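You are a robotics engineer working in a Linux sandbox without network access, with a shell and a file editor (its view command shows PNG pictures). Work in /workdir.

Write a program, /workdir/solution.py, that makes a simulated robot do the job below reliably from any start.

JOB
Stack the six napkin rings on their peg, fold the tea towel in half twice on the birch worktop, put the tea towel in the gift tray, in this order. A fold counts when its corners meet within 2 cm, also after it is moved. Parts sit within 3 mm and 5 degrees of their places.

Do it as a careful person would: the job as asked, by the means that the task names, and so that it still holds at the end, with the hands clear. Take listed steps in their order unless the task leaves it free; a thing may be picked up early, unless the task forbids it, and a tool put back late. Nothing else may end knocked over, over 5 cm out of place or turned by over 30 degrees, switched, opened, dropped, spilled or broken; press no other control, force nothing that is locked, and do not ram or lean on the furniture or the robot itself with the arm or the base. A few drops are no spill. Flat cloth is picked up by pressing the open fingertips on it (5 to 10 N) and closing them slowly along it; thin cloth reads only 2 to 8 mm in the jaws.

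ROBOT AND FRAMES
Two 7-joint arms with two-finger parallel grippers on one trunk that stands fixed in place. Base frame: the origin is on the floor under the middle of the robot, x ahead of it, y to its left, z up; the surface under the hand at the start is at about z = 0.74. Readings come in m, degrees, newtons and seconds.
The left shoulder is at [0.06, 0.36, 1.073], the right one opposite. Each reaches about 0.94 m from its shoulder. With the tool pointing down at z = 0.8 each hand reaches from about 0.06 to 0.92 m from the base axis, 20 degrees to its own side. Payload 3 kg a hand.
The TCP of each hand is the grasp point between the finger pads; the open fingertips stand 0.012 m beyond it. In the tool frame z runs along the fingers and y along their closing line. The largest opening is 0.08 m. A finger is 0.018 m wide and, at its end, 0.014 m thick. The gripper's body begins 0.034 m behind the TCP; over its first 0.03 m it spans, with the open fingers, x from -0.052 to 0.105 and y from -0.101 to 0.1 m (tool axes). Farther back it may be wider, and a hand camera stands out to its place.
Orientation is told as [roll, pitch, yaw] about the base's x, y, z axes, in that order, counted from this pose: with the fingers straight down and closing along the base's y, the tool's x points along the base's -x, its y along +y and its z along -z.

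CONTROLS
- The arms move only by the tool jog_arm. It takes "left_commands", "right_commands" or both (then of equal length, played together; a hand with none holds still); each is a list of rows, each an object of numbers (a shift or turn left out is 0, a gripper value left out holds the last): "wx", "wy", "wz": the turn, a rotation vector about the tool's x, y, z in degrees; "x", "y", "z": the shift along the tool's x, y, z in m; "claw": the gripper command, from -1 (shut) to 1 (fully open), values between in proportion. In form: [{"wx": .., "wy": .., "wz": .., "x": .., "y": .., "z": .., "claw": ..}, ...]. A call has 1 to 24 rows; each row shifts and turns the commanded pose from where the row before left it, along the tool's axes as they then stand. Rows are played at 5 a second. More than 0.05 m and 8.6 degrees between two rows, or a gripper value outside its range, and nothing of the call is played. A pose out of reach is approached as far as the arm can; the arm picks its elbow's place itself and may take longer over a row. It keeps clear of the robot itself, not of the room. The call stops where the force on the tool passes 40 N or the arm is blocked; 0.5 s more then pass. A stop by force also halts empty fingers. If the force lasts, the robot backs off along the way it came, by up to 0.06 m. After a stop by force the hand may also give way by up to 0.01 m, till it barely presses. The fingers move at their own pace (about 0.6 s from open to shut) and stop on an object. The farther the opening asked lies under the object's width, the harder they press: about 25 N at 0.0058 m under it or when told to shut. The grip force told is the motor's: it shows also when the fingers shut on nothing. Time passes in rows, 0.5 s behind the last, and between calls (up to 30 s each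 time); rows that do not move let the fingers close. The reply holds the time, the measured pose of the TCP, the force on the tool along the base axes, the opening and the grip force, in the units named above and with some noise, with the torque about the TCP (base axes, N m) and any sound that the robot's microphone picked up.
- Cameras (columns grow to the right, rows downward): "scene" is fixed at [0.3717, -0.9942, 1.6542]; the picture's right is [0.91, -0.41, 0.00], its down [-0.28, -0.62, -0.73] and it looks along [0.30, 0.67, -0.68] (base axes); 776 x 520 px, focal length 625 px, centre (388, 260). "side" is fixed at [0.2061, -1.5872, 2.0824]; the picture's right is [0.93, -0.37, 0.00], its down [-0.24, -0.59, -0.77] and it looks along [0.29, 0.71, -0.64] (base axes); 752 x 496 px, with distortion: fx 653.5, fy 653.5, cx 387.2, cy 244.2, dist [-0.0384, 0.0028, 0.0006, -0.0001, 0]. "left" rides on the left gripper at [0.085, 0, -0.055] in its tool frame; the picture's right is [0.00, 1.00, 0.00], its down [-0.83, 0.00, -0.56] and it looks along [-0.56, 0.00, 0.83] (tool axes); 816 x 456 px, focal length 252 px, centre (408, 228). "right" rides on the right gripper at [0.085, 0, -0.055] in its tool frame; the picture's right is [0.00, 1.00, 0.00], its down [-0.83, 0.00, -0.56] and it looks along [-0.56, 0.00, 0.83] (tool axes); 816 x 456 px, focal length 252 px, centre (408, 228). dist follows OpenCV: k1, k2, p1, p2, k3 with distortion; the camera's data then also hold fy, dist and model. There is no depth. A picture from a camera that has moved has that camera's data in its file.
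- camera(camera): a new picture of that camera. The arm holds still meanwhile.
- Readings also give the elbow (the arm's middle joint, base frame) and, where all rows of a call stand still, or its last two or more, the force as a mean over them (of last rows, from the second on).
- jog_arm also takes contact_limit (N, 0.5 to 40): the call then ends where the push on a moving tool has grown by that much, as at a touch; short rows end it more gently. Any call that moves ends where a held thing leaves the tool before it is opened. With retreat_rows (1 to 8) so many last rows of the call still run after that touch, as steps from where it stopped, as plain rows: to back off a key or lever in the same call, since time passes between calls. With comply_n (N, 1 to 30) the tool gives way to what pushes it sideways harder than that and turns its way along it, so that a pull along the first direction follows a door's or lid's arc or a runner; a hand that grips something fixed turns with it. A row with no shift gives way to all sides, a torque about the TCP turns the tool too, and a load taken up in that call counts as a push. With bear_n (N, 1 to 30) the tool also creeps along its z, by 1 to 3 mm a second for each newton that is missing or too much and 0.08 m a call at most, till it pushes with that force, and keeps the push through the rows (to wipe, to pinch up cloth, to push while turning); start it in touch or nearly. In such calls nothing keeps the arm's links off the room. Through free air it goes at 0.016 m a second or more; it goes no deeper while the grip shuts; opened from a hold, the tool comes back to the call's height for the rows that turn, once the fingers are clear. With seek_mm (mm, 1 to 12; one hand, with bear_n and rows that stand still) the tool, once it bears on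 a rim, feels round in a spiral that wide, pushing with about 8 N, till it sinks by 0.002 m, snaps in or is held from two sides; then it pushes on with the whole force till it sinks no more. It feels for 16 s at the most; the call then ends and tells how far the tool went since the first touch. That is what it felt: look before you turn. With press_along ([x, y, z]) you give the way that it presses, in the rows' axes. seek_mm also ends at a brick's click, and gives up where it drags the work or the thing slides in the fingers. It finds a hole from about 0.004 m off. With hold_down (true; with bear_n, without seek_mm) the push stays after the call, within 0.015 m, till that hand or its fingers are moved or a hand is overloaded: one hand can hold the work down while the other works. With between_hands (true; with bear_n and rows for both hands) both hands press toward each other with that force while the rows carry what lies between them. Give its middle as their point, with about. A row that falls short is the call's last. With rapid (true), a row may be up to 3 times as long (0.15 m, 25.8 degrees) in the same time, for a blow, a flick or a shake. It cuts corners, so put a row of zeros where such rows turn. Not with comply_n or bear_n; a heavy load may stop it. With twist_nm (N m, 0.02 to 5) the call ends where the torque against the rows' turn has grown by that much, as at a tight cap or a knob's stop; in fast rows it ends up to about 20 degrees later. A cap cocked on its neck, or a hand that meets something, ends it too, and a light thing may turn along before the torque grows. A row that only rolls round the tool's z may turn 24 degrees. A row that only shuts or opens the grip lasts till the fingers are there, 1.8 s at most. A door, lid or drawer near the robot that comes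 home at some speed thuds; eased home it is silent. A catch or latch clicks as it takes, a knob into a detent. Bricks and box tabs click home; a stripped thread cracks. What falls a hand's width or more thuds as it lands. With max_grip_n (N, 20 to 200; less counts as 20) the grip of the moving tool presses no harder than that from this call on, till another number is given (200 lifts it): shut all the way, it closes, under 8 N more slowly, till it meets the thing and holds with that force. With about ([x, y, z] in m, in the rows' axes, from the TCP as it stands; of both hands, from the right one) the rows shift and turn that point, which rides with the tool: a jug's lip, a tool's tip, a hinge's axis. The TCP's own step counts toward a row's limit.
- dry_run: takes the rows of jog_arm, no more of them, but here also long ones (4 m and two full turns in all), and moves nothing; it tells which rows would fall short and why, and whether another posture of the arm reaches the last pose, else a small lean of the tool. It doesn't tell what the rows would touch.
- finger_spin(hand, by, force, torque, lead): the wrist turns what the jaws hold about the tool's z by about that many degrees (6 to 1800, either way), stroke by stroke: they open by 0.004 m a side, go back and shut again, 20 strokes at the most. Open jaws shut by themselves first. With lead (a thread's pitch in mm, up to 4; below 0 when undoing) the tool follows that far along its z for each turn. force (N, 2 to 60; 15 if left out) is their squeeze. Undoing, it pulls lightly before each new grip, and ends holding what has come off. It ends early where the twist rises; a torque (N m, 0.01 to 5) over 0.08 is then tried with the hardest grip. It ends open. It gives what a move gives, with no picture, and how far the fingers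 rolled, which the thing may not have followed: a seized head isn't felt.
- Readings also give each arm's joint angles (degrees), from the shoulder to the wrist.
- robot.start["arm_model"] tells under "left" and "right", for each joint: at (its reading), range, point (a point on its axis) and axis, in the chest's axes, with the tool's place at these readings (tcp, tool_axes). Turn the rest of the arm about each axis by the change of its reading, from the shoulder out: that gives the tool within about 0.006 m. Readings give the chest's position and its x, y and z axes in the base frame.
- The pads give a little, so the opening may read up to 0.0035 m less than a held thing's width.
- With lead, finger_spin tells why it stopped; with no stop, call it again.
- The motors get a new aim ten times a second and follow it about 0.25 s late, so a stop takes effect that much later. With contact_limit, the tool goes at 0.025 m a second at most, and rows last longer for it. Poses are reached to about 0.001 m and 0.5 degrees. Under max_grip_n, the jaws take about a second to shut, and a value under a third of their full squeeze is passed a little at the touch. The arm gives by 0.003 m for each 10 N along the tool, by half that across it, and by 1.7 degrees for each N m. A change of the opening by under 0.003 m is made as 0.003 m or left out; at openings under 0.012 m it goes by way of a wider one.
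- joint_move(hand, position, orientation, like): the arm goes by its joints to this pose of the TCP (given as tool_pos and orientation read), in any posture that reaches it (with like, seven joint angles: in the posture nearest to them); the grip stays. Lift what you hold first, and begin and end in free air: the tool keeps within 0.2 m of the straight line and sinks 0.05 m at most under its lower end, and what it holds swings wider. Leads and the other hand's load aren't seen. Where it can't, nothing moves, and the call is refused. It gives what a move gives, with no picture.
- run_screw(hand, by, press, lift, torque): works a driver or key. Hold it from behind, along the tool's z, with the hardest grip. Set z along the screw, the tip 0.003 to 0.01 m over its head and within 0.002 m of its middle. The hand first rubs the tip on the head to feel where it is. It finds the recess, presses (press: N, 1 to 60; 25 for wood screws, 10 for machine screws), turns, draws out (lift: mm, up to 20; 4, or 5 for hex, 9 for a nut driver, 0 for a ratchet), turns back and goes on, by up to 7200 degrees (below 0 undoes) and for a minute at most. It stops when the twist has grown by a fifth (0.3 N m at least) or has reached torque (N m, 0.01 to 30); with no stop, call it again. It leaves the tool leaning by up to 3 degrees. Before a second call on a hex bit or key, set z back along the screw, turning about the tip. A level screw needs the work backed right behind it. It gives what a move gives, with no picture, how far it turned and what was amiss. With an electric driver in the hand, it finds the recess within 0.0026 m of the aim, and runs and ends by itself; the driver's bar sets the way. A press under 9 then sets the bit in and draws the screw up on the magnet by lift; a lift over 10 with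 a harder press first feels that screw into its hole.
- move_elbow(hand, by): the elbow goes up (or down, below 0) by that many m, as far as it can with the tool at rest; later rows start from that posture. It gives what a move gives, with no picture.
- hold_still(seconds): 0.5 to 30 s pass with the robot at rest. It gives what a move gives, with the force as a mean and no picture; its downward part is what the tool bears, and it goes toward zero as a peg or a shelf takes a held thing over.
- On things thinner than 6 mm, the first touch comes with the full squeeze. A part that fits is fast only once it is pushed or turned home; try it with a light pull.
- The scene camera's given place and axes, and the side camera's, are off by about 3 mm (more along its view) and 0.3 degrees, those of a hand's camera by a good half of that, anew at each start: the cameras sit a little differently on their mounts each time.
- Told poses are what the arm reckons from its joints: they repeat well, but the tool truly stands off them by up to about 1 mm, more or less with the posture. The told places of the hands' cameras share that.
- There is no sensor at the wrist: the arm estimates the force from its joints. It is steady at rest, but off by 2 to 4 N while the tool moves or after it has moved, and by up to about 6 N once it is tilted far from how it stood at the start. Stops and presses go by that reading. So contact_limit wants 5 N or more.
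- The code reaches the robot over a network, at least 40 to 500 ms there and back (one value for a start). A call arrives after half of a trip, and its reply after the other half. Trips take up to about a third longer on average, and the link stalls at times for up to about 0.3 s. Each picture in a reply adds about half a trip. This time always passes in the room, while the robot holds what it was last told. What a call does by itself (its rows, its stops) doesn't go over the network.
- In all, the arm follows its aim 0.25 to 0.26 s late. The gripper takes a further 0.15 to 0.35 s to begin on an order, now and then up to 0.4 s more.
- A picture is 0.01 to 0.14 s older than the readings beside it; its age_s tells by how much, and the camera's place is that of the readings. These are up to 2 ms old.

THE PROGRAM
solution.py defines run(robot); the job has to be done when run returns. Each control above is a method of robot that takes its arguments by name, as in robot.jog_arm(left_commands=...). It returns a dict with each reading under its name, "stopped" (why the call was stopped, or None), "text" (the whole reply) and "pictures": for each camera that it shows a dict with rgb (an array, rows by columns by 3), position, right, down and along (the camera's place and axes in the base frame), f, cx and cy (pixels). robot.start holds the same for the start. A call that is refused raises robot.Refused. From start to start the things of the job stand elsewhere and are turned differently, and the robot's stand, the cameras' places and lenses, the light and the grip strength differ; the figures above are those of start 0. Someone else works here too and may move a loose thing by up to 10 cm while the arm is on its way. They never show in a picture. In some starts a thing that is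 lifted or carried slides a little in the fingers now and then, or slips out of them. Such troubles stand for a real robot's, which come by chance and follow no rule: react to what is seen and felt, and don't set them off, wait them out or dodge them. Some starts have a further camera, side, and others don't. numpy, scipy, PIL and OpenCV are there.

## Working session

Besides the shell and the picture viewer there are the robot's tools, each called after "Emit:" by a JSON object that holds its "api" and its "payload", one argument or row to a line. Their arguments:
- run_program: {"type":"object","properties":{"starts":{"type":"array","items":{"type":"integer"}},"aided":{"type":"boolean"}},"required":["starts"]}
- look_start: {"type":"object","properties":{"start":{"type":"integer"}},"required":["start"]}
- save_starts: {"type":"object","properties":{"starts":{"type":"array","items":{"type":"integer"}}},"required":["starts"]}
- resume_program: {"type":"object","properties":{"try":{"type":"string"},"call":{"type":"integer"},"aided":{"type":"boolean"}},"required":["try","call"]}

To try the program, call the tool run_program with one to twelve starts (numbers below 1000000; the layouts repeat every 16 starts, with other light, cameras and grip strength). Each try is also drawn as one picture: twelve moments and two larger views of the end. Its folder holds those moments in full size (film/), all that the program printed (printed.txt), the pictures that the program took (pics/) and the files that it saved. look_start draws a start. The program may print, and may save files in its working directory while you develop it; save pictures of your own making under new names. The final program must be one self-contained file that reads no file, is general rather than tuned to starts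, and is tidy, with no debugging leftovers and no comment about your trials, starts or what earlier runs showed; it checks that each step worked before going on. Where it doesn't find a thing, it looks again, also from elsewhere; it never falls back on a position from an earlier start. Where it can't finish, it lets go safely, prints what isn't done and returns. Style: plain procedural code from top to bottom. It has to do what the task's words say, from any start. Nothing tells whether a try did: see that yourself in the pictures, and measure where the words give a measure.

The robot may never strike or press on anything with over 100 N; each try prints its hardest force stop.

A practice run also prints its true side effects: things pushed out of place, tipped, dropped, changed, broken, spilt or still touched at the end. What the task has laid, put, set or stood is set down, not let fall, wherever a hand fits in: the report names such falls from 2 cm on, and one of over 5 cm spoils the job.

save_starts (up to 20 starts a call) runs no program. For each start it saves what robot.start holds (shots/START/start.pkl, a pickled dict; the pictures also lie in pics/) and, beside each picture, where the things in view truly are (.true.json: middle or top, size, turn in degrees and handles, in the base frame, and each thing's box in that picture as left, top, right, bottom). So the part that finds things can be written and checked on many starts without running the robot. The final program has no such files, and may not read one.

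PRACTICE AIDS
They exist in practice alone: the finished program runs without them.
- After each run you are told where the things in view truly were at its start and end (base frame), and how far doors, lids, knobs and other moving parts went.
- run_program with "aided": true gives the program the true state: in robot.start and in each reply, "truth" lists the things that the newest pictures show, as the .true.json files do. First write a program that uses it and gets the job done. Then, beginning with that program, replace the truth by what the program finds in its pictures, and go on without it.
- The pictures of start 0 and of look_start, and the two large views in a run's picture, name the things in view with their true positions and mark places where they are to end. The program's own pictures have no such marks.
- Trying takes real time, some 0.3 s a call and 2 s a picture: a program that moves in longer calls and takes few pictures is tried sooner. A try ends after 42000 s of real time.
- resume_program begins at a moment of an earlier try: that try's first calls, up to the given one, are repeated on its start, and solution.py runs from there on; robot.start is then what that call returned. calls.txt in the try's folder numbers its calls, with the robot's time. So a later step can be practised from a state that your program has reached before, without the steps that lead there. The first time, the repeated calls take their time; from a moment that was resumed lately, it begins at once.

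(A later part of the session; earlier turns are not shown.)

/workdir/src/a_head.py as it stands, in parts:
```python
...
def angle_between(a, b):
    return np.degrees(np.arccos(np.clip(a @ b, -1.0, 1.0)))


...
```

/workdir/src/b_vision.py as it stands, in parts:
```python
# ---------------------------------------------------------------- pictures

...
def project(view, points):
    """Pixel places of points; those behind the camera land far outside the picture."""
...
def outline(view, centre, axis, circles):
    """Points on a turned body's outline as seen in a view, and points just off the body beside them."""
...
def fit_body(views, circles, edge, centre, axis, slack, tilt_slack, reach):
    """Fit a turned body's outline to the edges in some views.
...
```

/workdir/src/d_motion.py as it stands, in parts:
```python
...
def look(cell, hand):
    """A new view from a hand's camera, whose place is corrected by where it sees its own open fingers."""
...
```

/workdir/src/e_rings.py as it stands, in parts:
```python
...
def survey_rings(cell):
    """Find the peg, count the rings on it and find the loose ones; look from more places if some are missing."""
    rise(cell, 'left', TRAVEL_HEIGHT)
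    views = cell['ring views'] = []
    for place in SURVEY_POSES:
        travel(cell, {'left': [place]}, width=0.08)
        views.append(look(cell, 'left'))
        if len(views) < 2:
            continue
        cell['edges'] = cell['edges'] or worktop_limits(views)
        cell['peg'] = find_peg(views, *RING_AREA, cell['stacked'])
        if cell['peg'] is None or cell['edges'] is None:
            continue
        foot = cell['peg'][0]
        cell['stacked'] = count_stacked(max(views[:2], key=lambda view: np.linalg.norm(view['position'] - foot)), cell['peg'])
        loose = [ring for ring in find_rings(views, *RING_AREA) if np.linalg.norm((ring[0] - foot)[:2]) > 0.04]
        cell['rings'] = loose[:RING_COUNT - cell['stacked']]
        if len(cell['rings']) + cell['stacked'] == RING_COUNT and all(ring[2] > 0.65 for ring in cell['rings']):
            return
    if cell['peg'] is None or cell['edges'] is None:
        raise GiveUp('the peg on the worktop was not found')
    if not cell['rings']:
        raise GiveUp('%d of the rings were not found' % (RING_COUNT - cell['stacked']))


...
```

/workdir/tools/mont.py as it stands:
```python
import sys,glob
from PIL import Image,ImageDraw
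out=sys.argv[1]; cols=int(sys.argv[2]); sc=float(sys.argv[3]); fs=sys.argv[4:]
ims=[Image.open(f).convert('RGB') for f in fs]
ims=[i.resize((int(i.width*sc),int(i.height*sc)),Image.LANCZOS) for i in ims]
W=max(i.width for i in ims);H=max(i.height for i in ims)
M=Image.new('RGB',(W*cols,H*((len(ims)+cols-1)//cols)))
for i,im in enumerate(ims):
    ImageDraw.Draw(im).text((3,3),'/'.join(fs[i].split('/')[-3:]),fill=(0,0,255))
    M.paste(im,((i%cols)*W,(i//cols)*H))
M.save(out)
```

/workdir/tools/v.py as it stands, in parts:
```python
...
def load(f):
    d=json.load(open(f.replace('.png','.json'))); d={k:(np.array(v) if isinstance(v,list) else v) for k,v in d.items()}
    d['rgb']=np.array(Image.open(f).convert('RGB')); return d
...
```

```bash
cd /workdir; ls runs; cat runs/016_start1/dbg.txt | cut -c1-220
```

```text
002_start0
003_start10
004_start10
005_start10
006_start10
007_start10
008_start10
009_start10
010_start10
011_start10
012_start10
013_start10
015_start1
015_start2
016_start1
016_start10
016_start3
016_start7
[5 t=5] count 0
[5 t=5] survey 2 views; edges (np.float64(0.2500000000000001), np.float64(0.5350000000000006)) stacked 0 peg [0.5703 0.3054 0.7502] tilt 0.4 err [0.7, 0.6, 1.7] true tilt 0 mount [[-0.7, 1.7, 1.8], [-0.8, 1.6, 2.0]]
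[5 t=5]      [0.308 0.392 0.757] tilt 30 q1.00 err [0.7, 1.6, 2.3] true tilt 18
[5 t=5]      [0.288 0.27  0.757] tilt 29 q0.98 err [-0.7, -0.7, -0.3] true tilt 23
[5 t=5]      [0.57  0.394 0.757] tilt 26 q0.94 err [-0.0, 1.9, 0.9] true tilt 19
[5 t=5]      [0.438 0.257 0.76 ] tilt 13 q0.93 err [0.1, 0.1, 2.2] true tilt 0
[5 t=5]      [0.405 0.348 0.761] tilt 18 q0.88 err [1.1, 0.8, 2.7] true tilt 0
[5 t=5]      [0.511 0.219 0.758] tilt 27 q0.82 err [0.4, -0.4, 2.3] true tilt 20
[5 t=5] grasp [0.57  0.394 0.757] tilt 26 q0.94 err [-0.0, 1.9, 0.9] true tilt 19 -> [   0.57     0.395    0.765 -100.269    2.63     6.051]
[8 t=11] grasp [0.57  0.393 0.757] tilt 24 q0.74 err [0.1, 0.6, 1.1] true tilt 19 -> [  0.57    0.394   0.765 -89.765  -1.797   9.009]
[12 t=18] picked ([-0.8, 0.0, 7.4], array([ 0.26,  0.  , -0.97])) w 0.0454 elbow [0.1599, 0.3749, 1.3839]
[14 t=21] in hand ([-1.5, -0.2, 8.7], array([ 0.17,  0.05, -0.98]), '[0.587 0.305 0.944] tilt 10 q0.00 err [2.0, -0.1, -0.0] true tilt 10')
[14 t=21] peg True [0.5704 0.3054 0.7503] tilt 0.4 err [0.9, 0.6, 1.8] true tilt 0 q0.95
[16 t=23] in hand ([-1.3, 0.3, 8.3], array([ 0.15,  0.04, -0.99]), '[0.571 0.306 0.907] tilt 1 q0.00 err [1.3, 0.2, -0.1] true tilt 0')
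[16 t=23]    low peg [0.5705 0.3055 0.7503] tilt 0.5 err [1.1, 0.7, 1.8] true tilt 0 q0.90
[21 t=30] peg True [0.5699 0.3053 0.7502] tilt 1.1 err [1.1, 0.6, 1.7] true tilt 0 q0.96
[21 t=30] count 1
[21 t=30] grasp [0.511 0.219 0.758] tilt 27 q0.82 err [0.4, -0.4, 2.3] true tilt 20 -> [  0.511   0.216   0.763 -90.     -1.777 -27.286]
[24 t=34] grasp [0.511 0.218 0.757] tilt 24 q0.78 err [0.5, -1.2, 1.0] true tilt 20 -> [  0.511   0.215   0.763 -90.     -4.397 -23.967]
[28 t=45] picked ([-0.1, 0.0, 7.4], array([ 0.,  0., -1.])) w 0.0454 elbow [0.158, 0.302, 1.3789]
[30 t=48] in hand ([-1.3, 0.9, 9.0], array([ 0.04,  0.05, -1.  ]), '[0.586 0.306 0.944] tilt 4 q0.00 err [3.5, 1.7, -1.0] true tilt 4')
[30 t=48] peg True [0.5706 0.3057 0.7507] tilt 1.2 err [1.9, 0.4, 2.2] true tilt 0 q0.85
[32 t=49] in hand ([-2.5, -1.0, 9.8], array([ 0.08, -0.01, -1.  ]), '[0.575 0.303 0.905] tilt 4 q0.00 err [4.9, 0.4, -3.4] true tilt 3')
[32 t=49]    low peg [0.5702 0.3052 0.7512] tilt 0.4 err [0.7, 0.2, 2.7] true tilt 0 q0.84
[33 t=52] STOP jog_arm {'contact_limit': 6} stopped in row 6 (left hand): the force on the tool changed by as much as was asked; the commanded pose now lies on the row's line, as far along as the tool got [0.5727, 0.3073
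[37 t=54] in hand ([-2.0, -0.1, 9.4], array([ 0.08,  0.  , -1.  ]), '[0.588 0.305 0.944] tilt 4 q0.00 err [5.3, 0.2, -2.3] true tilt 4')
[37 t=54] peg True [0.5705 0.3055 0.751 ] tilt 0.5 err [1.0, 0.2, 2.5] true tilt 0 q0.88
[39 t=56] in hand ([-2.6, -0.6, 10.0], array([ 0.08, -0.01, -1.  ]), '[0.572 0.305 0.905] tilt 1 q0.00 err [4.8, 0.5, -3.5] true tilt 1')
[39 t=56]    low peg [0.5701 0.3054 0.7509] tilt 0.2 err [-0.1, 0.4, 2.4] true tilt 0 q0.85
[44 t=63] peg True [0.5696 0.306  0.7511] tilt 0.5 err [0.2, 0.8, 2.6] true tilt 0 q0.88
[44 t=63] count 2
[44 t=63] grasp [0.438 0.257 0.76 ] tilt 13 q0.93 err [0.1, 0.1, 2.2] true tilt 0 -> [ 0.439  0.257  0.766 -0.    12.819 -1.321]
[47 t=65] grasp [0.439 0.257 0.76 ] tilt 5 q0.83 err [1.0, 0.3, 1.7] true tilt 0 -> [ 0.439  0.257  0.765 -0.     4.752  0.18 ]
[51 t=72] picked ([-0.4, 0.0, 5.6], array([ 0.  , -0.01, -1.  ])) w 0.045 elbow [0.0812, 0.349, 1.399]
[53 t=74] in hand ([-1.3, 0.2, 7.8], array([ 0.08, -0.  , -1.  ]), '[0.587 0.306 0.946] tilt 5 q0.00 err [1.5, 0.2, -0.4] true tilt 5')
[53 t=74] peg True [0.5703 0.3058 0.7513] tilt 0.2 err [0.4, 0.6, 2.8] true tilt 0 q0.83
[55 t=76] in hand ([-1.4, -0.2, 7.8], array([ 0.08, -0.01, -1.  ]), '[0.571 0.305 0.907] tilt 1 q0.00 err [1.3, -0.1, -0.6] true tilt 0')
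[55 t=76]    low peg [0.5699 0.3055 0.7514] tilt 0.3 err [0.3, 0.4, 2.9] true tilt 0 q0.73
[60 t=83] peg True [0.5697 0.3056 0.7514] tilt 0.3 err [-0.1, 0.5, 2.9] true tilt 0 q0.89
[60 t=83] count 3
[60 t=83] grasp [0.405 0.348 0.761] tilt 18 q0.88 err [1.1, 0.8, 2.7] true tilt 0 -> [ 0.406  0.349  0.766 70.     5.47  16.882]
[63 t=86] grasp [0.405 0.347 0.761] tilt 6 q0.84 err [1.1, 0.4, 2.6] true tilt 0 -> [ 0.406  0.348  0.766 50.     5.07   3.742]
[65 t=90] grasp [0.405 0.347 0.759] tilt 4 q0.84 err [1.0, 0.4, 1.3] true tilt 0 -> [ 0.405  0.348  0.765 50.     2.299  2.807]
[69 t=96] picked ([-0.4, -0.0, 5.1], array([-0.01,  0.  , -1.  ])) w 0.0446 elbow [0.0219, 0.3561, 1.397]
[71 t=98] in hand ([-1.6, -0.0, 8.0], array([ 0.07, -0.  , -1.  ]), '[0.586 0.305 0.946] tilt 4 q0.00 err [2.3, -0.3, -1.3] true tilt 4')
[71 t=98] peg True [0.5701 0.3057 0.7515] tilt 0.1 err [0.2, 0.6, 3.0] true tilt 0 q0.89
[73 t=100] in hand ([-2.2, -0.1, 7.9], array([ 0.07, -0.  , -1.  ]), '[0.571 0.305 0.908] tilt 0 q0.00 err [2.7, 0.2, -1.5] true tilt 1')
[73 t=100]    low peg [0.5696 0.3053 0.7519] tilt 0.7 err [0.4, 0.4, 3.4] true tilt 0 q0.76
[78 t=106] peg True [0.5693 0.306  0.7518] tilt 0.2 err [0.2, 0.7, 3.3] true tilt 0 q0.86
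[78 t=106] count 4
[78 t=106] grasp [0.308 0.392 0.757] tilt 30 q1.00 err [0.7, 1.6, 2.3] true tilt 18 -> [  0.308   0.389   0.762 -80.      6.959 -29.672]
[81 t=111] grasp [0.308 0.391 0.754] tilt 0 q0.79 err [0.6, 0.8, -1.2] true tilt 18 -> [  0.309   0.387   0.762 -70.008   8.543 -23.367]
[85 t=118] picked ([-0.3, -0.0, 9.2], array([ 0.42,  0.  , -0.91])) w 0.0443 elbow [-0.009, 0.3649, 1.392]
[87 t=120] in hand ([-2.2, -0.3, 7.2], array([ 0.78,  0.02, -0.63]), '[0.587 0.307 0.946] tilt 51 q0.00 err [1.0, -0.1, -0.7] true tilt 44')
[87 t=120] peg True [0.5699 0.3057 0.7521] tilt 0.2 err [0.7, 0.6, 3.6] true tilt 0 q0.87
[89 t=123] in hand ([-2.0, -0.1, 6.8], array([ 0.77,  0.03, -0.63]), '[0.57  0.305 0.909] tilt 1 q0.00 err [0.8, -0.1, -0.0] true tilt 8')
[89 t=123]    low peg [0.5709 0.3008 0.7521] tilt 0.2 err [1.7, -4.3, 3.6] true tilt 0 q0.83
[90 t=126] STOP jog_arm {'contact_limit': 6} stopped in row 8 (left hand): the force on the tool changed by as much as was asked; the commanded pose now lies on the row's line, as far along as the tool got [0.5736, 0.305
[94 t=130] peg True [0.5688 0.3058 0.7526] tilt 0.8 err [-1.2, 0.6, 4.1] true tilt 0 q0.87
[94 t=130] count 5
[94 t=130] grasp [0.288 0.27  0.757] tilt 29 q0.98 err [0.3, -0.7, -0.3] true tilt 22 -> [ 0.291  0.27   0.767 -0.262 16.41   0.59 ]
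[97 t=133] grasp [0.288 0.271 0.758] tilt 17 q0.91 err [0.4, -0.2, 0.8] true tilt 22 -> [ 0.292  0.271  0.768  0.305 18.267 -0.912]
[101 t=140] picked ([0.2, 0.0, 9.2], array([ 0.57, -0.  , -0.82])) w 0.0443 elbow [0.0229, 0.3562, 1.3971]
[103 t=142] in hand ([-0.7, -0.3, 10.9], array([ 0.76, -0.  , -0.65]), '[0.584 0.305 0.942] tilt 50 q0.00 err [0.3, 0.2, 0.2] true tilt 40')
[103 t=142] peg True [0.5696 0.3059 0.7531] tilt 0.6 err [-0.1, 0.6, 4.6] true tilt 0 q0.88
[105 t=144] in hand ([-1.7, -0.3, 10.2], array([ 0.75,  0.02, -0.67]), '[0.569 0.305 0.909] tilt 1 q0.00 err [0.9, -0.3, -1.0] true tilt 9')
[105 t=144]    low peg [0.5702 0.3075 0.7527] tilt 0.6 err [0.5, 2.2, 4.2] true tilt 0 q0.81
[110 t=151] peg True [0.5688 0.3059 0.7535] tilt 1.2 err [-1.5, 0.3, 5.0] true tilt 0 q0.81
[110 t=151] count 6
[110 t=151] end, real time 576.2562713623047
```

```bash
cd /workdir; cat runs/016_start7/dbg.txt | cut -c1-260; grep -vE "in hand|low peg|peg True|count|^\[[0-9 t=]*\]      " runs/016_start10/dbg.txt | cut -c1-200 | head -40; tail -1 runs/016_start10/dbg.txt;  tail -1 runs/016_start3/dbg.txt
```

```text
[5 t=5] count 0
[5 t=5] survey 2 views; edges (np.float64(0.2200000000000001), np.float64(0.5350000000000006)) stacked 0 peg [0.6169 0.2813 0.7497] tilt 0.8 err [3.8, -0.6, -0.8] true tilt 0 mount [[-1.4, 1.6, 2.0], [-1.4, 1.5, 2.0]]
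[5 t=5]      [0.582 0.217 0.758] tilt 21 q1.00 err [2.9, -1.0, 1.1] true tilt 20
[5 t=5]      [0.357 0.368 0.757] tilt 18 q0.97 err [2.6, 0.5, -0.6] true tilt 1
[5 t=5]      [0.6   0.392 0.758] tilt 27 q0.94 err [2.3, -0.1, 2.3] true tilt 20
[5 t=5]      [0.361 0.252 0.757] tilt 11 q0.94 err [2.2, -1.4, -1.1] true tilt 0
[5 t=5]      [0.457 0.347 0.761] tilt 12 q0.93 err [2.6, 0.3, 3.2] true tilt 0
[5 t=5]      [0.455 0.263 0.759] tilt 14 q0.89 err [1.4, 0.3, 1.5] true tilt 0
[5 t=5] grasp [0.582 0.217 0.758] tilt 21 q1.00 err [2.9, -1.0, 1.1] true tilt 20 -> [  0.582   0.214   0.766  70.      1.507 -20.913]
[8 t=13] grasp [0.581 0.217 0.758] tilt 20 q0.93 err [1.8, -1.0, 0.9] true tilt 20 -> [  0.581   0.215   0.763  80.     -0.104 -19.528]
[12 t=22] picked ([0.0, 0.0, 5.9], array([ 0., -0., -1.])) w 0.045 elbow [0.1881, 0.2491, 1.352]
[14 t=25] in hand ([-1.4, 0.1, 6.1], array([-0., -0., -1.]), '[0.633 0.281 0.947] tilt 0 q0.00 err [2.7, 0.1, 0.4] true tilt 1')
[14 t=25] peg True [0.6159 0.2815 0.7504] tilt 0.7 err [2.7, -0.2, -0.2] true tilt 0 q0.99
[16 t=28] in hand ([-2.3, -0.5, 6.5], array([ 0., -0., -1.]), '[0.619 0.282 0.905] tilt 0 q0.00 err [3.0, -0.1, -0.6] true tilt 1')
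[16 t=28]    low peg [0.6158 0.2815 0.7504] tilt 0.4 err [1.5, -0.2, -0.1] true tilt 0 q0.83
[21 t=36] peg True [0.6158 0.2817 0.7508] tilt 0.9 err [2.8, -0.1, 0.3] true tilt 0 q0.99
[21 t=36] count 1
[21 t=36] grasp [0.6   0.392 0.758] tilt 27 q0.94 err [2.3, -0.1, 2.3] true tilt 20 -> [  0.6     0.393   0.767 -99.838   0.269   6.858]
[24 t=42] grasp [0.6   0.392 0.758] tilt 25 q0.85 err [2.2, 0.0, 1.7] true tilt 20 -> [  0.6     0.393   0.765 -99.973   1.518   9.778]
[28 t=50] STOP jog_arm {} stopped in row 5 (left hand): the held thing left the tool; the commanded pose is now the measured one [0.6039, 0.4155, 0.8898] [-0.9, 0.0, -1.0] [0.4803, -0.2998, 1.0499] [-0.3, 1.4, -0.1]
[28 t=50] picked ([0.3, 0.0, 7.2], array([ 0.26,  0.  , -0.97])) w 0.0 elbow [0.2309, 0.356, 1.3509]
[31 t=54] peg True [0.6158 0.2817 0.751 ] tilt 0.8 err [2.7, -0.1, 0.5] true tilt 0 q0.99
[31 t=54] count 1
[32 t=57] STOP jog_arm {} stopped in row 6 (left hand): the arm was blocked; the commanded pose is now the measured one [0.392, 0.375, 0.9961] [0.5, -0.3, -1.0] [0.4802, -0.3, 1.0499] [0.4, 1.0, -0.2]
[33 t=59] STOP jog_arm {} stopped in row 1 (left hand): the arm was blocked; the commanded pose is now the measured one [0.388, 0.376, 0.9955] [0.2, -0.1, -1.1] [0.4807, -0.3003, 1.0496] [0.1, 0.9, 0.0]
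[33 t=59] end, real time 141.42770910263062
[5 t=6] survey 2 views; edges (np.float64(0.2150000000000001), np.float64(0.37000000000000044)) stacked 0 peg [0.5683 0.4555 0.7488] tilt 0.7 err [-1.1, 1.2, 0.3] true tilt 0 mount [[-0.4, 1.0, 0.6], 
[5 t=6] grasp [0.481 0.531 0.76 ] tilt 6 q0.97 err [-1.6, 0.0, 1.6] true tilt 0 -> [ 0.482  0.53   0.767 89.901  1.126 -4.416]
[8 t=14] grasp [0.482 0.532 0.758] tilt 5 q0.95 err [-1.2, 0.5, 0.3] true tilt 0 -> [ 0.482  0.531  0.765 89.835  1.872 -5.697]
[12 t=21] picked ([0.1, -0.0, 7.4], array([-0.17,  0.  , -0.99])) w 0.0446 elbow [0.1142, 0.3738, 1.395]
[21 t=35] grasp [0.467 0.359 0.757] tilt 13 q0.92 err [-1.6, -0.2, 3.1] true tilt 15 -> [  0.47    0.355   0.767  88.455  11.287 -20.787]
[24 t=39] grasp [0.468 0.359 0.754] tilt 14 q0.89 err [-0.9, 0.4, 0.3] true tilt 15 -> [  0.468   0.357   0.762  90.133  -2.995 -18.791]
[26 t=44] grasp [0.468 0.359 0.755] tilt 14 q0.87 err [-1.2, 0.5, 0.7] true tilt 15 -> [  0.467   0.357   0.761  90.125  -2.807 -18.369]
[30 t=51] picked ([0.0, -0.0, 7.1], array([-0.09,  0.  , -1.  ])) w 0.0451 elbow [0.0359, 0.2149, 1.3651]
[39 t=64] grasp [0.403 0.498 0.759] tilt 6 q0.93 err [-0.6, 0.8, 1.3] true tilt 0 -> [ 0.404  0.497  0.767 89.749  1.884 -8.873]
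[42 t=69] grasp [0.404 0.498 0.758] tilt 4 q0.90 err [-0.5, 0.9, -0.1] true tilt 0 -> [  0.404   0.496   0.765  89.853   1.095 -11.643]
[46 t=77] picked ([0.7, 0.0, 7.9], array([-0.26, -0.  , -0.97])) w 0.0454 elbow [0.0571, 0.1969, 1.3559]
[55 t=91] grasp [0.397 0.395 0.761] tilt 17 q0.93 err [-0.3, 1.5, 3.0] true tilt 1 -> [  0.397   0.39    0.771  88.426   3.932 -23.918]
[58 t=96] grasp [0.397 0.394 0.758] tilt 2 q0.85 err [-0.2, 0.9, -0.3] true tilt 1 -> [  0.397   0.39    0.766  89.63    1.566 -23.886]
[62 t=103] picked ([0.1, 0.0, 9.3], array([-0.42, -0.  , -0.91])) w 0.0446 elbow [-0.0379, 0.1031, 1.2489]
[67 t=111] STOP jog_arm {'contact_limit': 6} stopped in row 5 (left hand): the force on the tool changed by as much as was asked; the commanded pose now lies on the row's line, as far along as the too
[78 t=124] grasp [0.301 0.424 0.758] tilt 27 q1.00 err [-0.7, 1.3, -0.1] true tilt 2 -> [  0.303   0.415   0.763 -80.645  12.277 -61.052]
[81 t=130] grasp [0.301 0.424 0.757] tilt 4 q0.92 err [-1.1, 1.3, -0.8] true tilt 2 -> [  0.301   0.417   0.765  90.788  -1.536 -41.126]
[84 t=140] picked None w 0.064 elbow [-0.127, 0.0951, 1.1139]
[89 t=147] survey 2 views; edges (np.float64(0.2150000000000001), np.float64(0.37000000000000044)) stacked 4 peg [0.5688 0.4556 0.7479] tilt 0.6 err [0.1, 1.3, -0.6] true tilt 0 mount [[-0.4, 1.0, 0.6
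[89 t=147] grasp [0.301 0.424 0.758] tilt 27 q1.00 err [-1.2, 1.4, -0.2] true tilt 2 -> [  0.302   0.42    0.766  89.648   7.761 -31.083]
[92 t=154] picked None w 0.064 elbow [0.0169, 0.104, 1.271]
[97 t=162] survey 2 views; edges (np.float64(0.2150000000000001), np.float64(0.37000000000000044)) stacked 4 peg [0.5685 0.4556 0.7483] tilt 0.3 err [-0.4, 1.0, -0.2] true tilt 0 mount [[-0.4, 1.0, 0.
[97 t=162] grasp [0.301 0.424 0.758] tilt 27 q1.00 err [-1.4, 1.1, -0.2] true tilt 2 -> [  0.302   0.419   0.766  89.638   7.977 -30.602]
[100 t=169] picked None w 0.064 elbow [0.0572, 0.1531, 1.326]
[105 t=176] survey 2 views; edges (np.float64(0.2150000000000001), np.float64(0.37000000000000044)) stacked 4 peg [0.5687 0.4557 0.7481] tilt 0.5 err [-0.0, 1.3, -0.4] true tilt 0 mount [[-0.4, 1.0, 0
[105 t=176] grasp [0.3   0.425 0.758] tilt 14 q0.98 err [-1.5, 1.9, -0.2] true tilt 2 -> [  0.301   0.419   0.767 100.677   4.025 -30.942]
[108 t=183] grasp [0.301 0.425 0.758] tilt 6 q0.76 err [-1.4, 1.7, -0.4] true tilt 2 -> [  0.3     0.417   0.766  92.098  -4.072 -41.781]
[110 t=187] picked None w 0.064 elbow [-0.102, 0.095, 1.174]
[115 t=195] survey 2 views; edges (np.float64(0.2150000000000001), np.float64(0.37000000000000044)) stacked 4 peg [0.5686 0.4555 0.748 ] tilt 0.3 err [-0.4, 0.8, -0.5] true tilt 0 mount [[-0.4, 1.0, 0
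[115 t=195] grasp [0.301 0.424 0.758] tilt 28 q1.00 err [-1.3, 1.2, -0.2] true tilt 2 -> [  0.302   0.42    0.765  89.674   7.173 -31.566]
[118 t=202] picked None w 0.064 elbow [0.0532, 0.1488, 1.3219]
[123 t=209] survey 2 views; edges (np.float64(0.2150000000000001), np.float64(0.37000000000000044)) stacked 4 peg [0.5688 0.4556 0.7479] tilt 0.2 err [-0.3, 0.8, -0.6] true tilt 0 mount [[-0.4, 1.0, 0
[123 t=209] grasp [0.301 0.424 0.758] tilt 28 q1.00 err [-1.2, 1.2, -0.3] true tilt 2 -> [  0.303   0.415   0.762 -80.72   12.514 -61.433]
[126 t=218] grasp [0.301 0.424 0.757] tilt 4 q0.89 err [-0.9, 1.2, -0.9] true tilt 2 -> [  0.301   0.417   0.765  90.396  -0.771 -41.272]
[129 t=227] picked None w 0.064 elbow [-0.0409, 0.0969, 1.238]
[134 t=235] survey 2 views; edges (np.float64(0.2150000000000001), np.float64(0.37000000000000044)) stacked 4 peg [0.5688 0.4559 0.7475] tilt 0.7 err [0.2, 1.6, -1.0] true tilt 0 mount [[-0.4, 1.0, 0.
[134 t=235] grasp [0.301 0.424 0.758] tilt 28 q1.00 err [-1.4, 1.4, -0.3] true tilt 2 -> [  0.302   0.42    0.766  90.      8.34  -26.908]
[137 t=242] picked None w 0.064 elbow [0.059, 0.156, 1.3281]
[142 t=249] survey 2 views; edges (np.float64(0.2150000000000001), np.float64(0.37000000000000044)) stacked 4 peg [0.5686 0.4556 0.7479] tilt 0.3 err [-0.2, 1.0, -0.6] true tilt 0 mount [[-0.4, 1.0, 0
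[142 t=249] grasp [0.301 0.425 0.758] tilt 12 q1.00 err [-1.4, 1.6, -0.3] true tilt 2 -> [  0.301   0.419   0.767 100.633   4.396 -32.451]
[182 t=330] end, real time 659.9096868038177
[103 t=133] end, real time 350.3080267906189
```

```bash
cd /workdir; ls runs/016_start1/pics | grep png | tr '\n' ' '; cd runs/016_start1/pics; python3 ../../../tools/mont.py ../../../view/a.png 2 0.9 024_left.png 030_left.png 044_left.png 081_left.png 087_left.png 089_left.png
```

```text
000_left.png 000_right.png 000_scene.png 000_side.png 003_left.png 006_left.png 010_left.png 017_left.png 019_left.png 025_left.png 029_left.png 037_left.png 039_left.png 045_left.png 047_left.png 053_left.png 057_left.png 064_left.png 067_left.png 073_left.png 076_left.png 079_left.png 086_left.png 088_left.png 094_left.png 098_left.png 105_left.png 107_left.png 113_left.png 117_left.png 124_left.png 126_left.png 132_left.png Traceback (most recent call last):
  File "/workdir/runs/016_start1/pics/../../../tools/mont.py", line 4, in <module>
    ims=[Image.open(f).convert('RGB') for f in fs]
         ~~~~~~~~~~^^^
    fp = builtins.open(filename, "rb")
FileNotFoundError: [Errno 2] No such file or directory: '024_left.png'
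```

View /workdir/view/a.png

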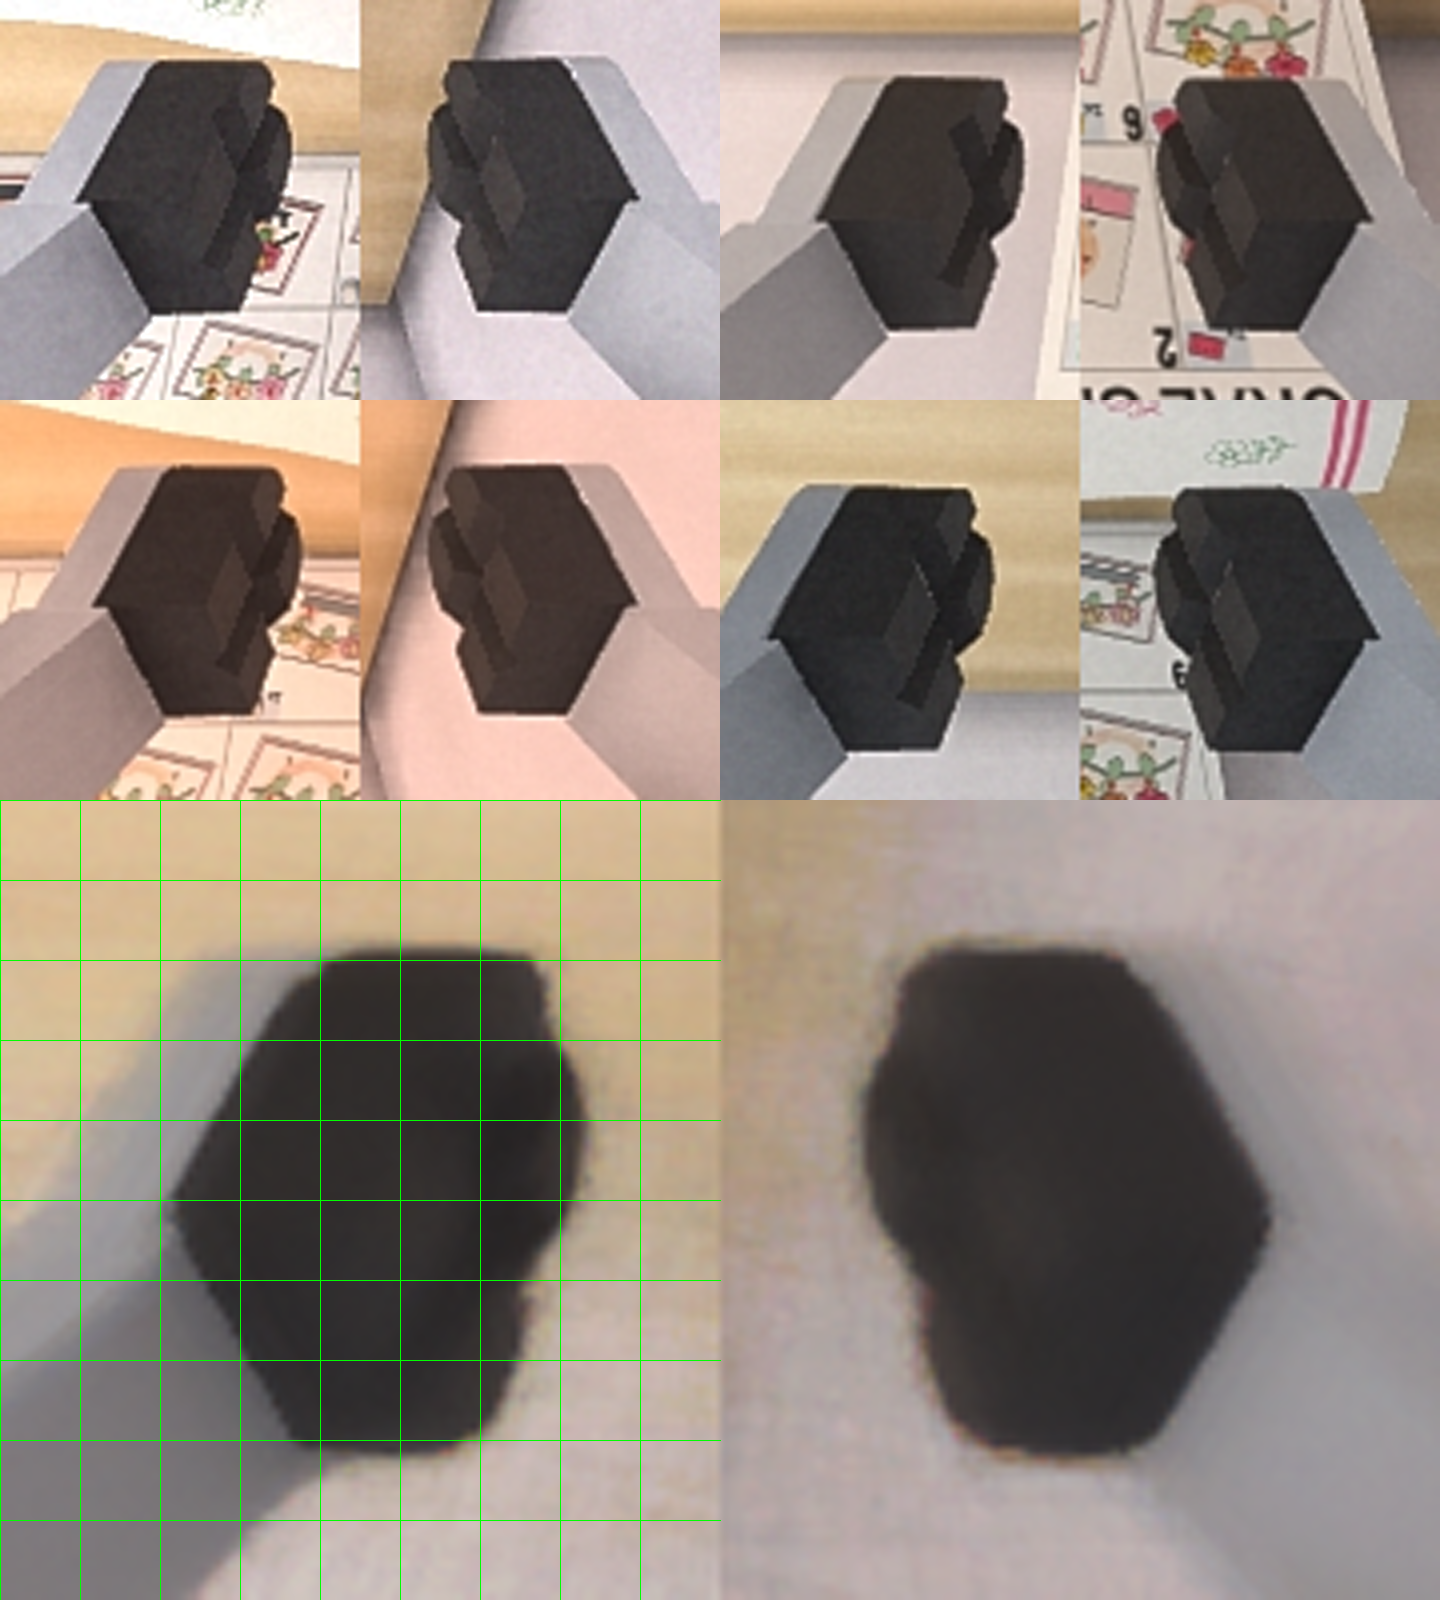

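```bash
cd /workdir/runs/016_start1/pics; python3 ../../../tools/mont.py ../../../view/a.png 2 0.85 029_left.png 037_left.png 053_left.png 098_left.png 105_left.png 107_left.png ../../016_start10/pics/003_left.png ../../016_start7/film/$(ls ../../016_start7/film | tail -1); ls ../../016_start7/film; cd /workdir; python3 - <<'E'
import pickle
L=pickle.load(open('runs/016_start7/log.pkl','rb'))
for n,name,kw,r in L[-7:]:
    if name=='jog_arm': print(n,r['left_tool_pos'],r['left_joint angles'],r['left_elbow'],r['left_force'])
print(L[27][3]['text'][:300])
E
```

```text
00_0s.png
01_5s.png
02_13s.png
03_20s.png
04_25s.png
05_31s.png
06_31s.png
07_37s.png
08_42s.png
09_48s.png
10_54s.png
11_59s.png
27 [0.5999, 0.3929, 0.7649] [6.7, 32.8, -10.1, 123.7, 31.9, 29.6, -130.3] [0.2999, 0.347, 1.2951] [-0.1, -0.3, -0.5]
28 [0.6039, 0.4155, 0.8898] [9.8, 17.4, -17.6, 125.2, 21.6, 43.0, -123.9] [0.2309, 0.356, 1.3509] [-0.9, 0.0, -1.0]
29 [0.6049, 0.4199, 0.9174] [9.7, 14.4, -18.4, 124.5, 19.3, 46.3, -122.4] [0.2159, 0.3602, 1.36] [0.0, 0.6, -0.9]
30 [0.5701, 0.2822, 0.954] [29.3, 4.2, -20.6, 132.5, 1.8, 43.7, 7.7] [0.162, 0.3359, 1.382] [-0.6, -1.0, 0.0]
32 [0.392, 0.375, 0.9961] [21.6, -31.3, -24.6, 157.4, -14.1, 59.6, 8.6] [-0.0209, 0.4289, 1.3821] [0.5, -0.3, -1.0]
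33 [0.388, 0.376, 0.9955] [21.3, -31.8, -24.5, 157.8, -14.3, 60.2, 8.4] [-0.0231, 0.4291, 1.3812] [0.2, -0.1, -1.1]
t: 49.9
left_tool_pos: [0.6039, 0.4155, 0.8898]
left_orientation: [0.3, -9.7, -100.3]
left_force: [-0.9, 0.0, -1.0]
left_ft_torque: [0.21, -0.05, -0.06]
left_width: 0.0
left_grip_force: 24.9
left_joint angles: [9.8, 17.4, -17.6, 125.2, 21.6, 43.0, -123.9]
left_elbow: [0.2309, 0.356, 1.3509]
right_to
```

View /workdir/view/a.png

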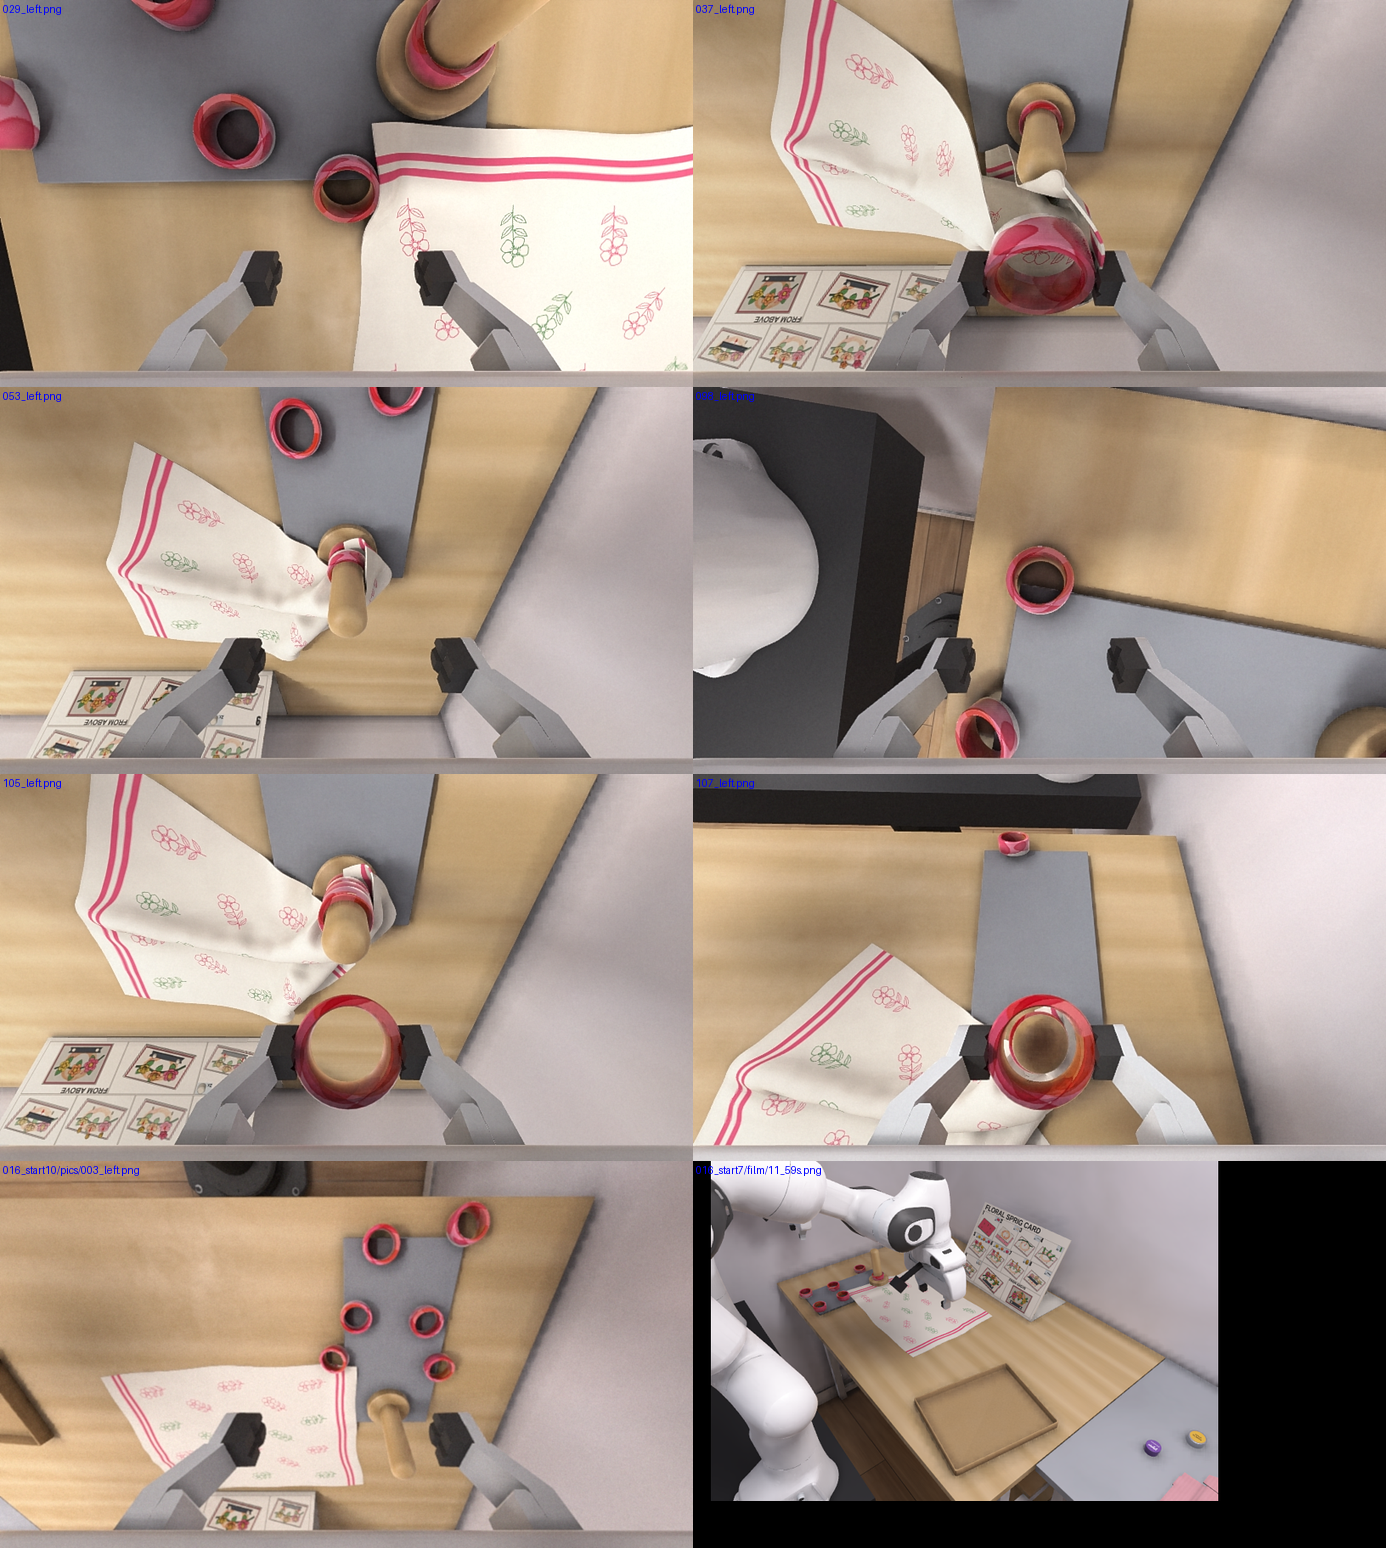

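```bash
cd /workdir; cat > tools/data.py <<'E'
import sys,pickle,glob,json; sys.path.insert(0,'tools'); sys.path.insert(0,'.')
import numpy as np, cv2, v as V
from PIL import Image
import importlib.util,types
S=types.ModuleType('S'); exec(''.join(open(f).read() for f in sorted(glob.glob('/workdir/src/[a-z]_*.py'))),S.__dict__)
np.set_printoptions(suppress=True,precision=4,linewidth=200)
def views(run):
    """list of (call number, hand, view, truth, reading)"""
    L=pickle.load(open(f'runs/{run}/log.pkl','rb')); files=[f for f in sorted(glob.glob(f'runs/{run}/pics/*.png'),key=lambda f:int(f.split('/')[-1].split('_')[0])) if not f.split('/')[-1].startswith('000')]
    cams=[l for l in L if l[1]=='camera']; files=files[len(files)-len(cams):]
    out=[]; last=None; mount={'left':[],'right':[]}; k=0
    for n,name,kw,r in L:
        if 'left_tool_pos' in r: last=r
        if name=='camera':
            f=files[k]; k+=1; h=kw['camera']
            if h not in mount: continue
            p=V.load(f); p['file']=f
            class R:
                def camera(self,camera): return {'pictures':{camera:p}}
            out.append((n,h,S.look({'robot':R(),'now':last,'mount':mount},h),r.get('truth'),last))
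    return out
def sheet(ims,cols,out):
    h=max(i.shape[0] for i in ims); w=max(i.shape[1] for i in ims); M=np.zeros((h*((len(ims)+cols-1)//cols),w*cols,3),np.uint8)
    for i,im in enumerate(ims): M[i//cols*h:i//cols*h+im.shape[0],i%cols*w:i%cols*w+im.shape[1]]=im
    Image.fromarray(M).save(out)
def draw(view,c,a,circ,size=380,span=.07,txt=''):
    o,d=S.outline(view,c,a,circ); px=S.project(view,c+o); m=px.mean(0); k=size/(span*view['f']/((c-view['position'])@view['along']))
    M=np.array([[k,0,size/2-k*m[0]],[0,k,size/2-k*m[1]]])
    im=cv2.warpAffine(view['rgb'],M,(size,size),flags=cv2.INTER_CUBIC)
    for u in px: cv2.circle(im,tuple(int(round(x)) for x in M@[*u,1]),1,(0,255,0),-1)
    cv2.putText(im,txt,(4,14),0,.45,(0,0,255),1)
    return im
E
cat > tools/t6.py <<'E'
from data import *
ims=[]
W=views('016_start1')
for n,h,view,T,r in W:
    if n in (87,103):
        t=max([t for t in T if t['name']=='napkin ring'],key=lambda t:t['centre'][2]); a=np.array([-np.sin(np.radians(t['tilt'])),0,np.cos(np.radians(t['tilt']))])
        c,a1,q=S.fit_body([view],S.RING,S.ring_edge,t['centre'],a,(.005,)*3,.01,.002); ims.append(draw(view,c,a1,S.RING,500,txt='true'))
        c,a1,q=S.fit_body([view],S.RING,S.ring_edge,t['centre'],a,(.005,)*3,15,.002); ims.append(draw(view,c,a1,S.RING,500,txt='fit %.0f'%S.angle_between(a1,S.UP)))
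    if n in (3,5):
        for t in T:
            if t['name']=='napkin ring' and t['tilt']==0 and n==3:
                c,a1,q=S.fit_body([view],S.RING,S.ring_edge,t['centre'],S.UP,(.005,.005,.001),.01,.002); ims.append(draw(view,c,a1,S.RING,500,txt='true'))
sheet(ims,3,'view/a.png')
E
python3 tools/t6.py
```

```text
(no output)
```

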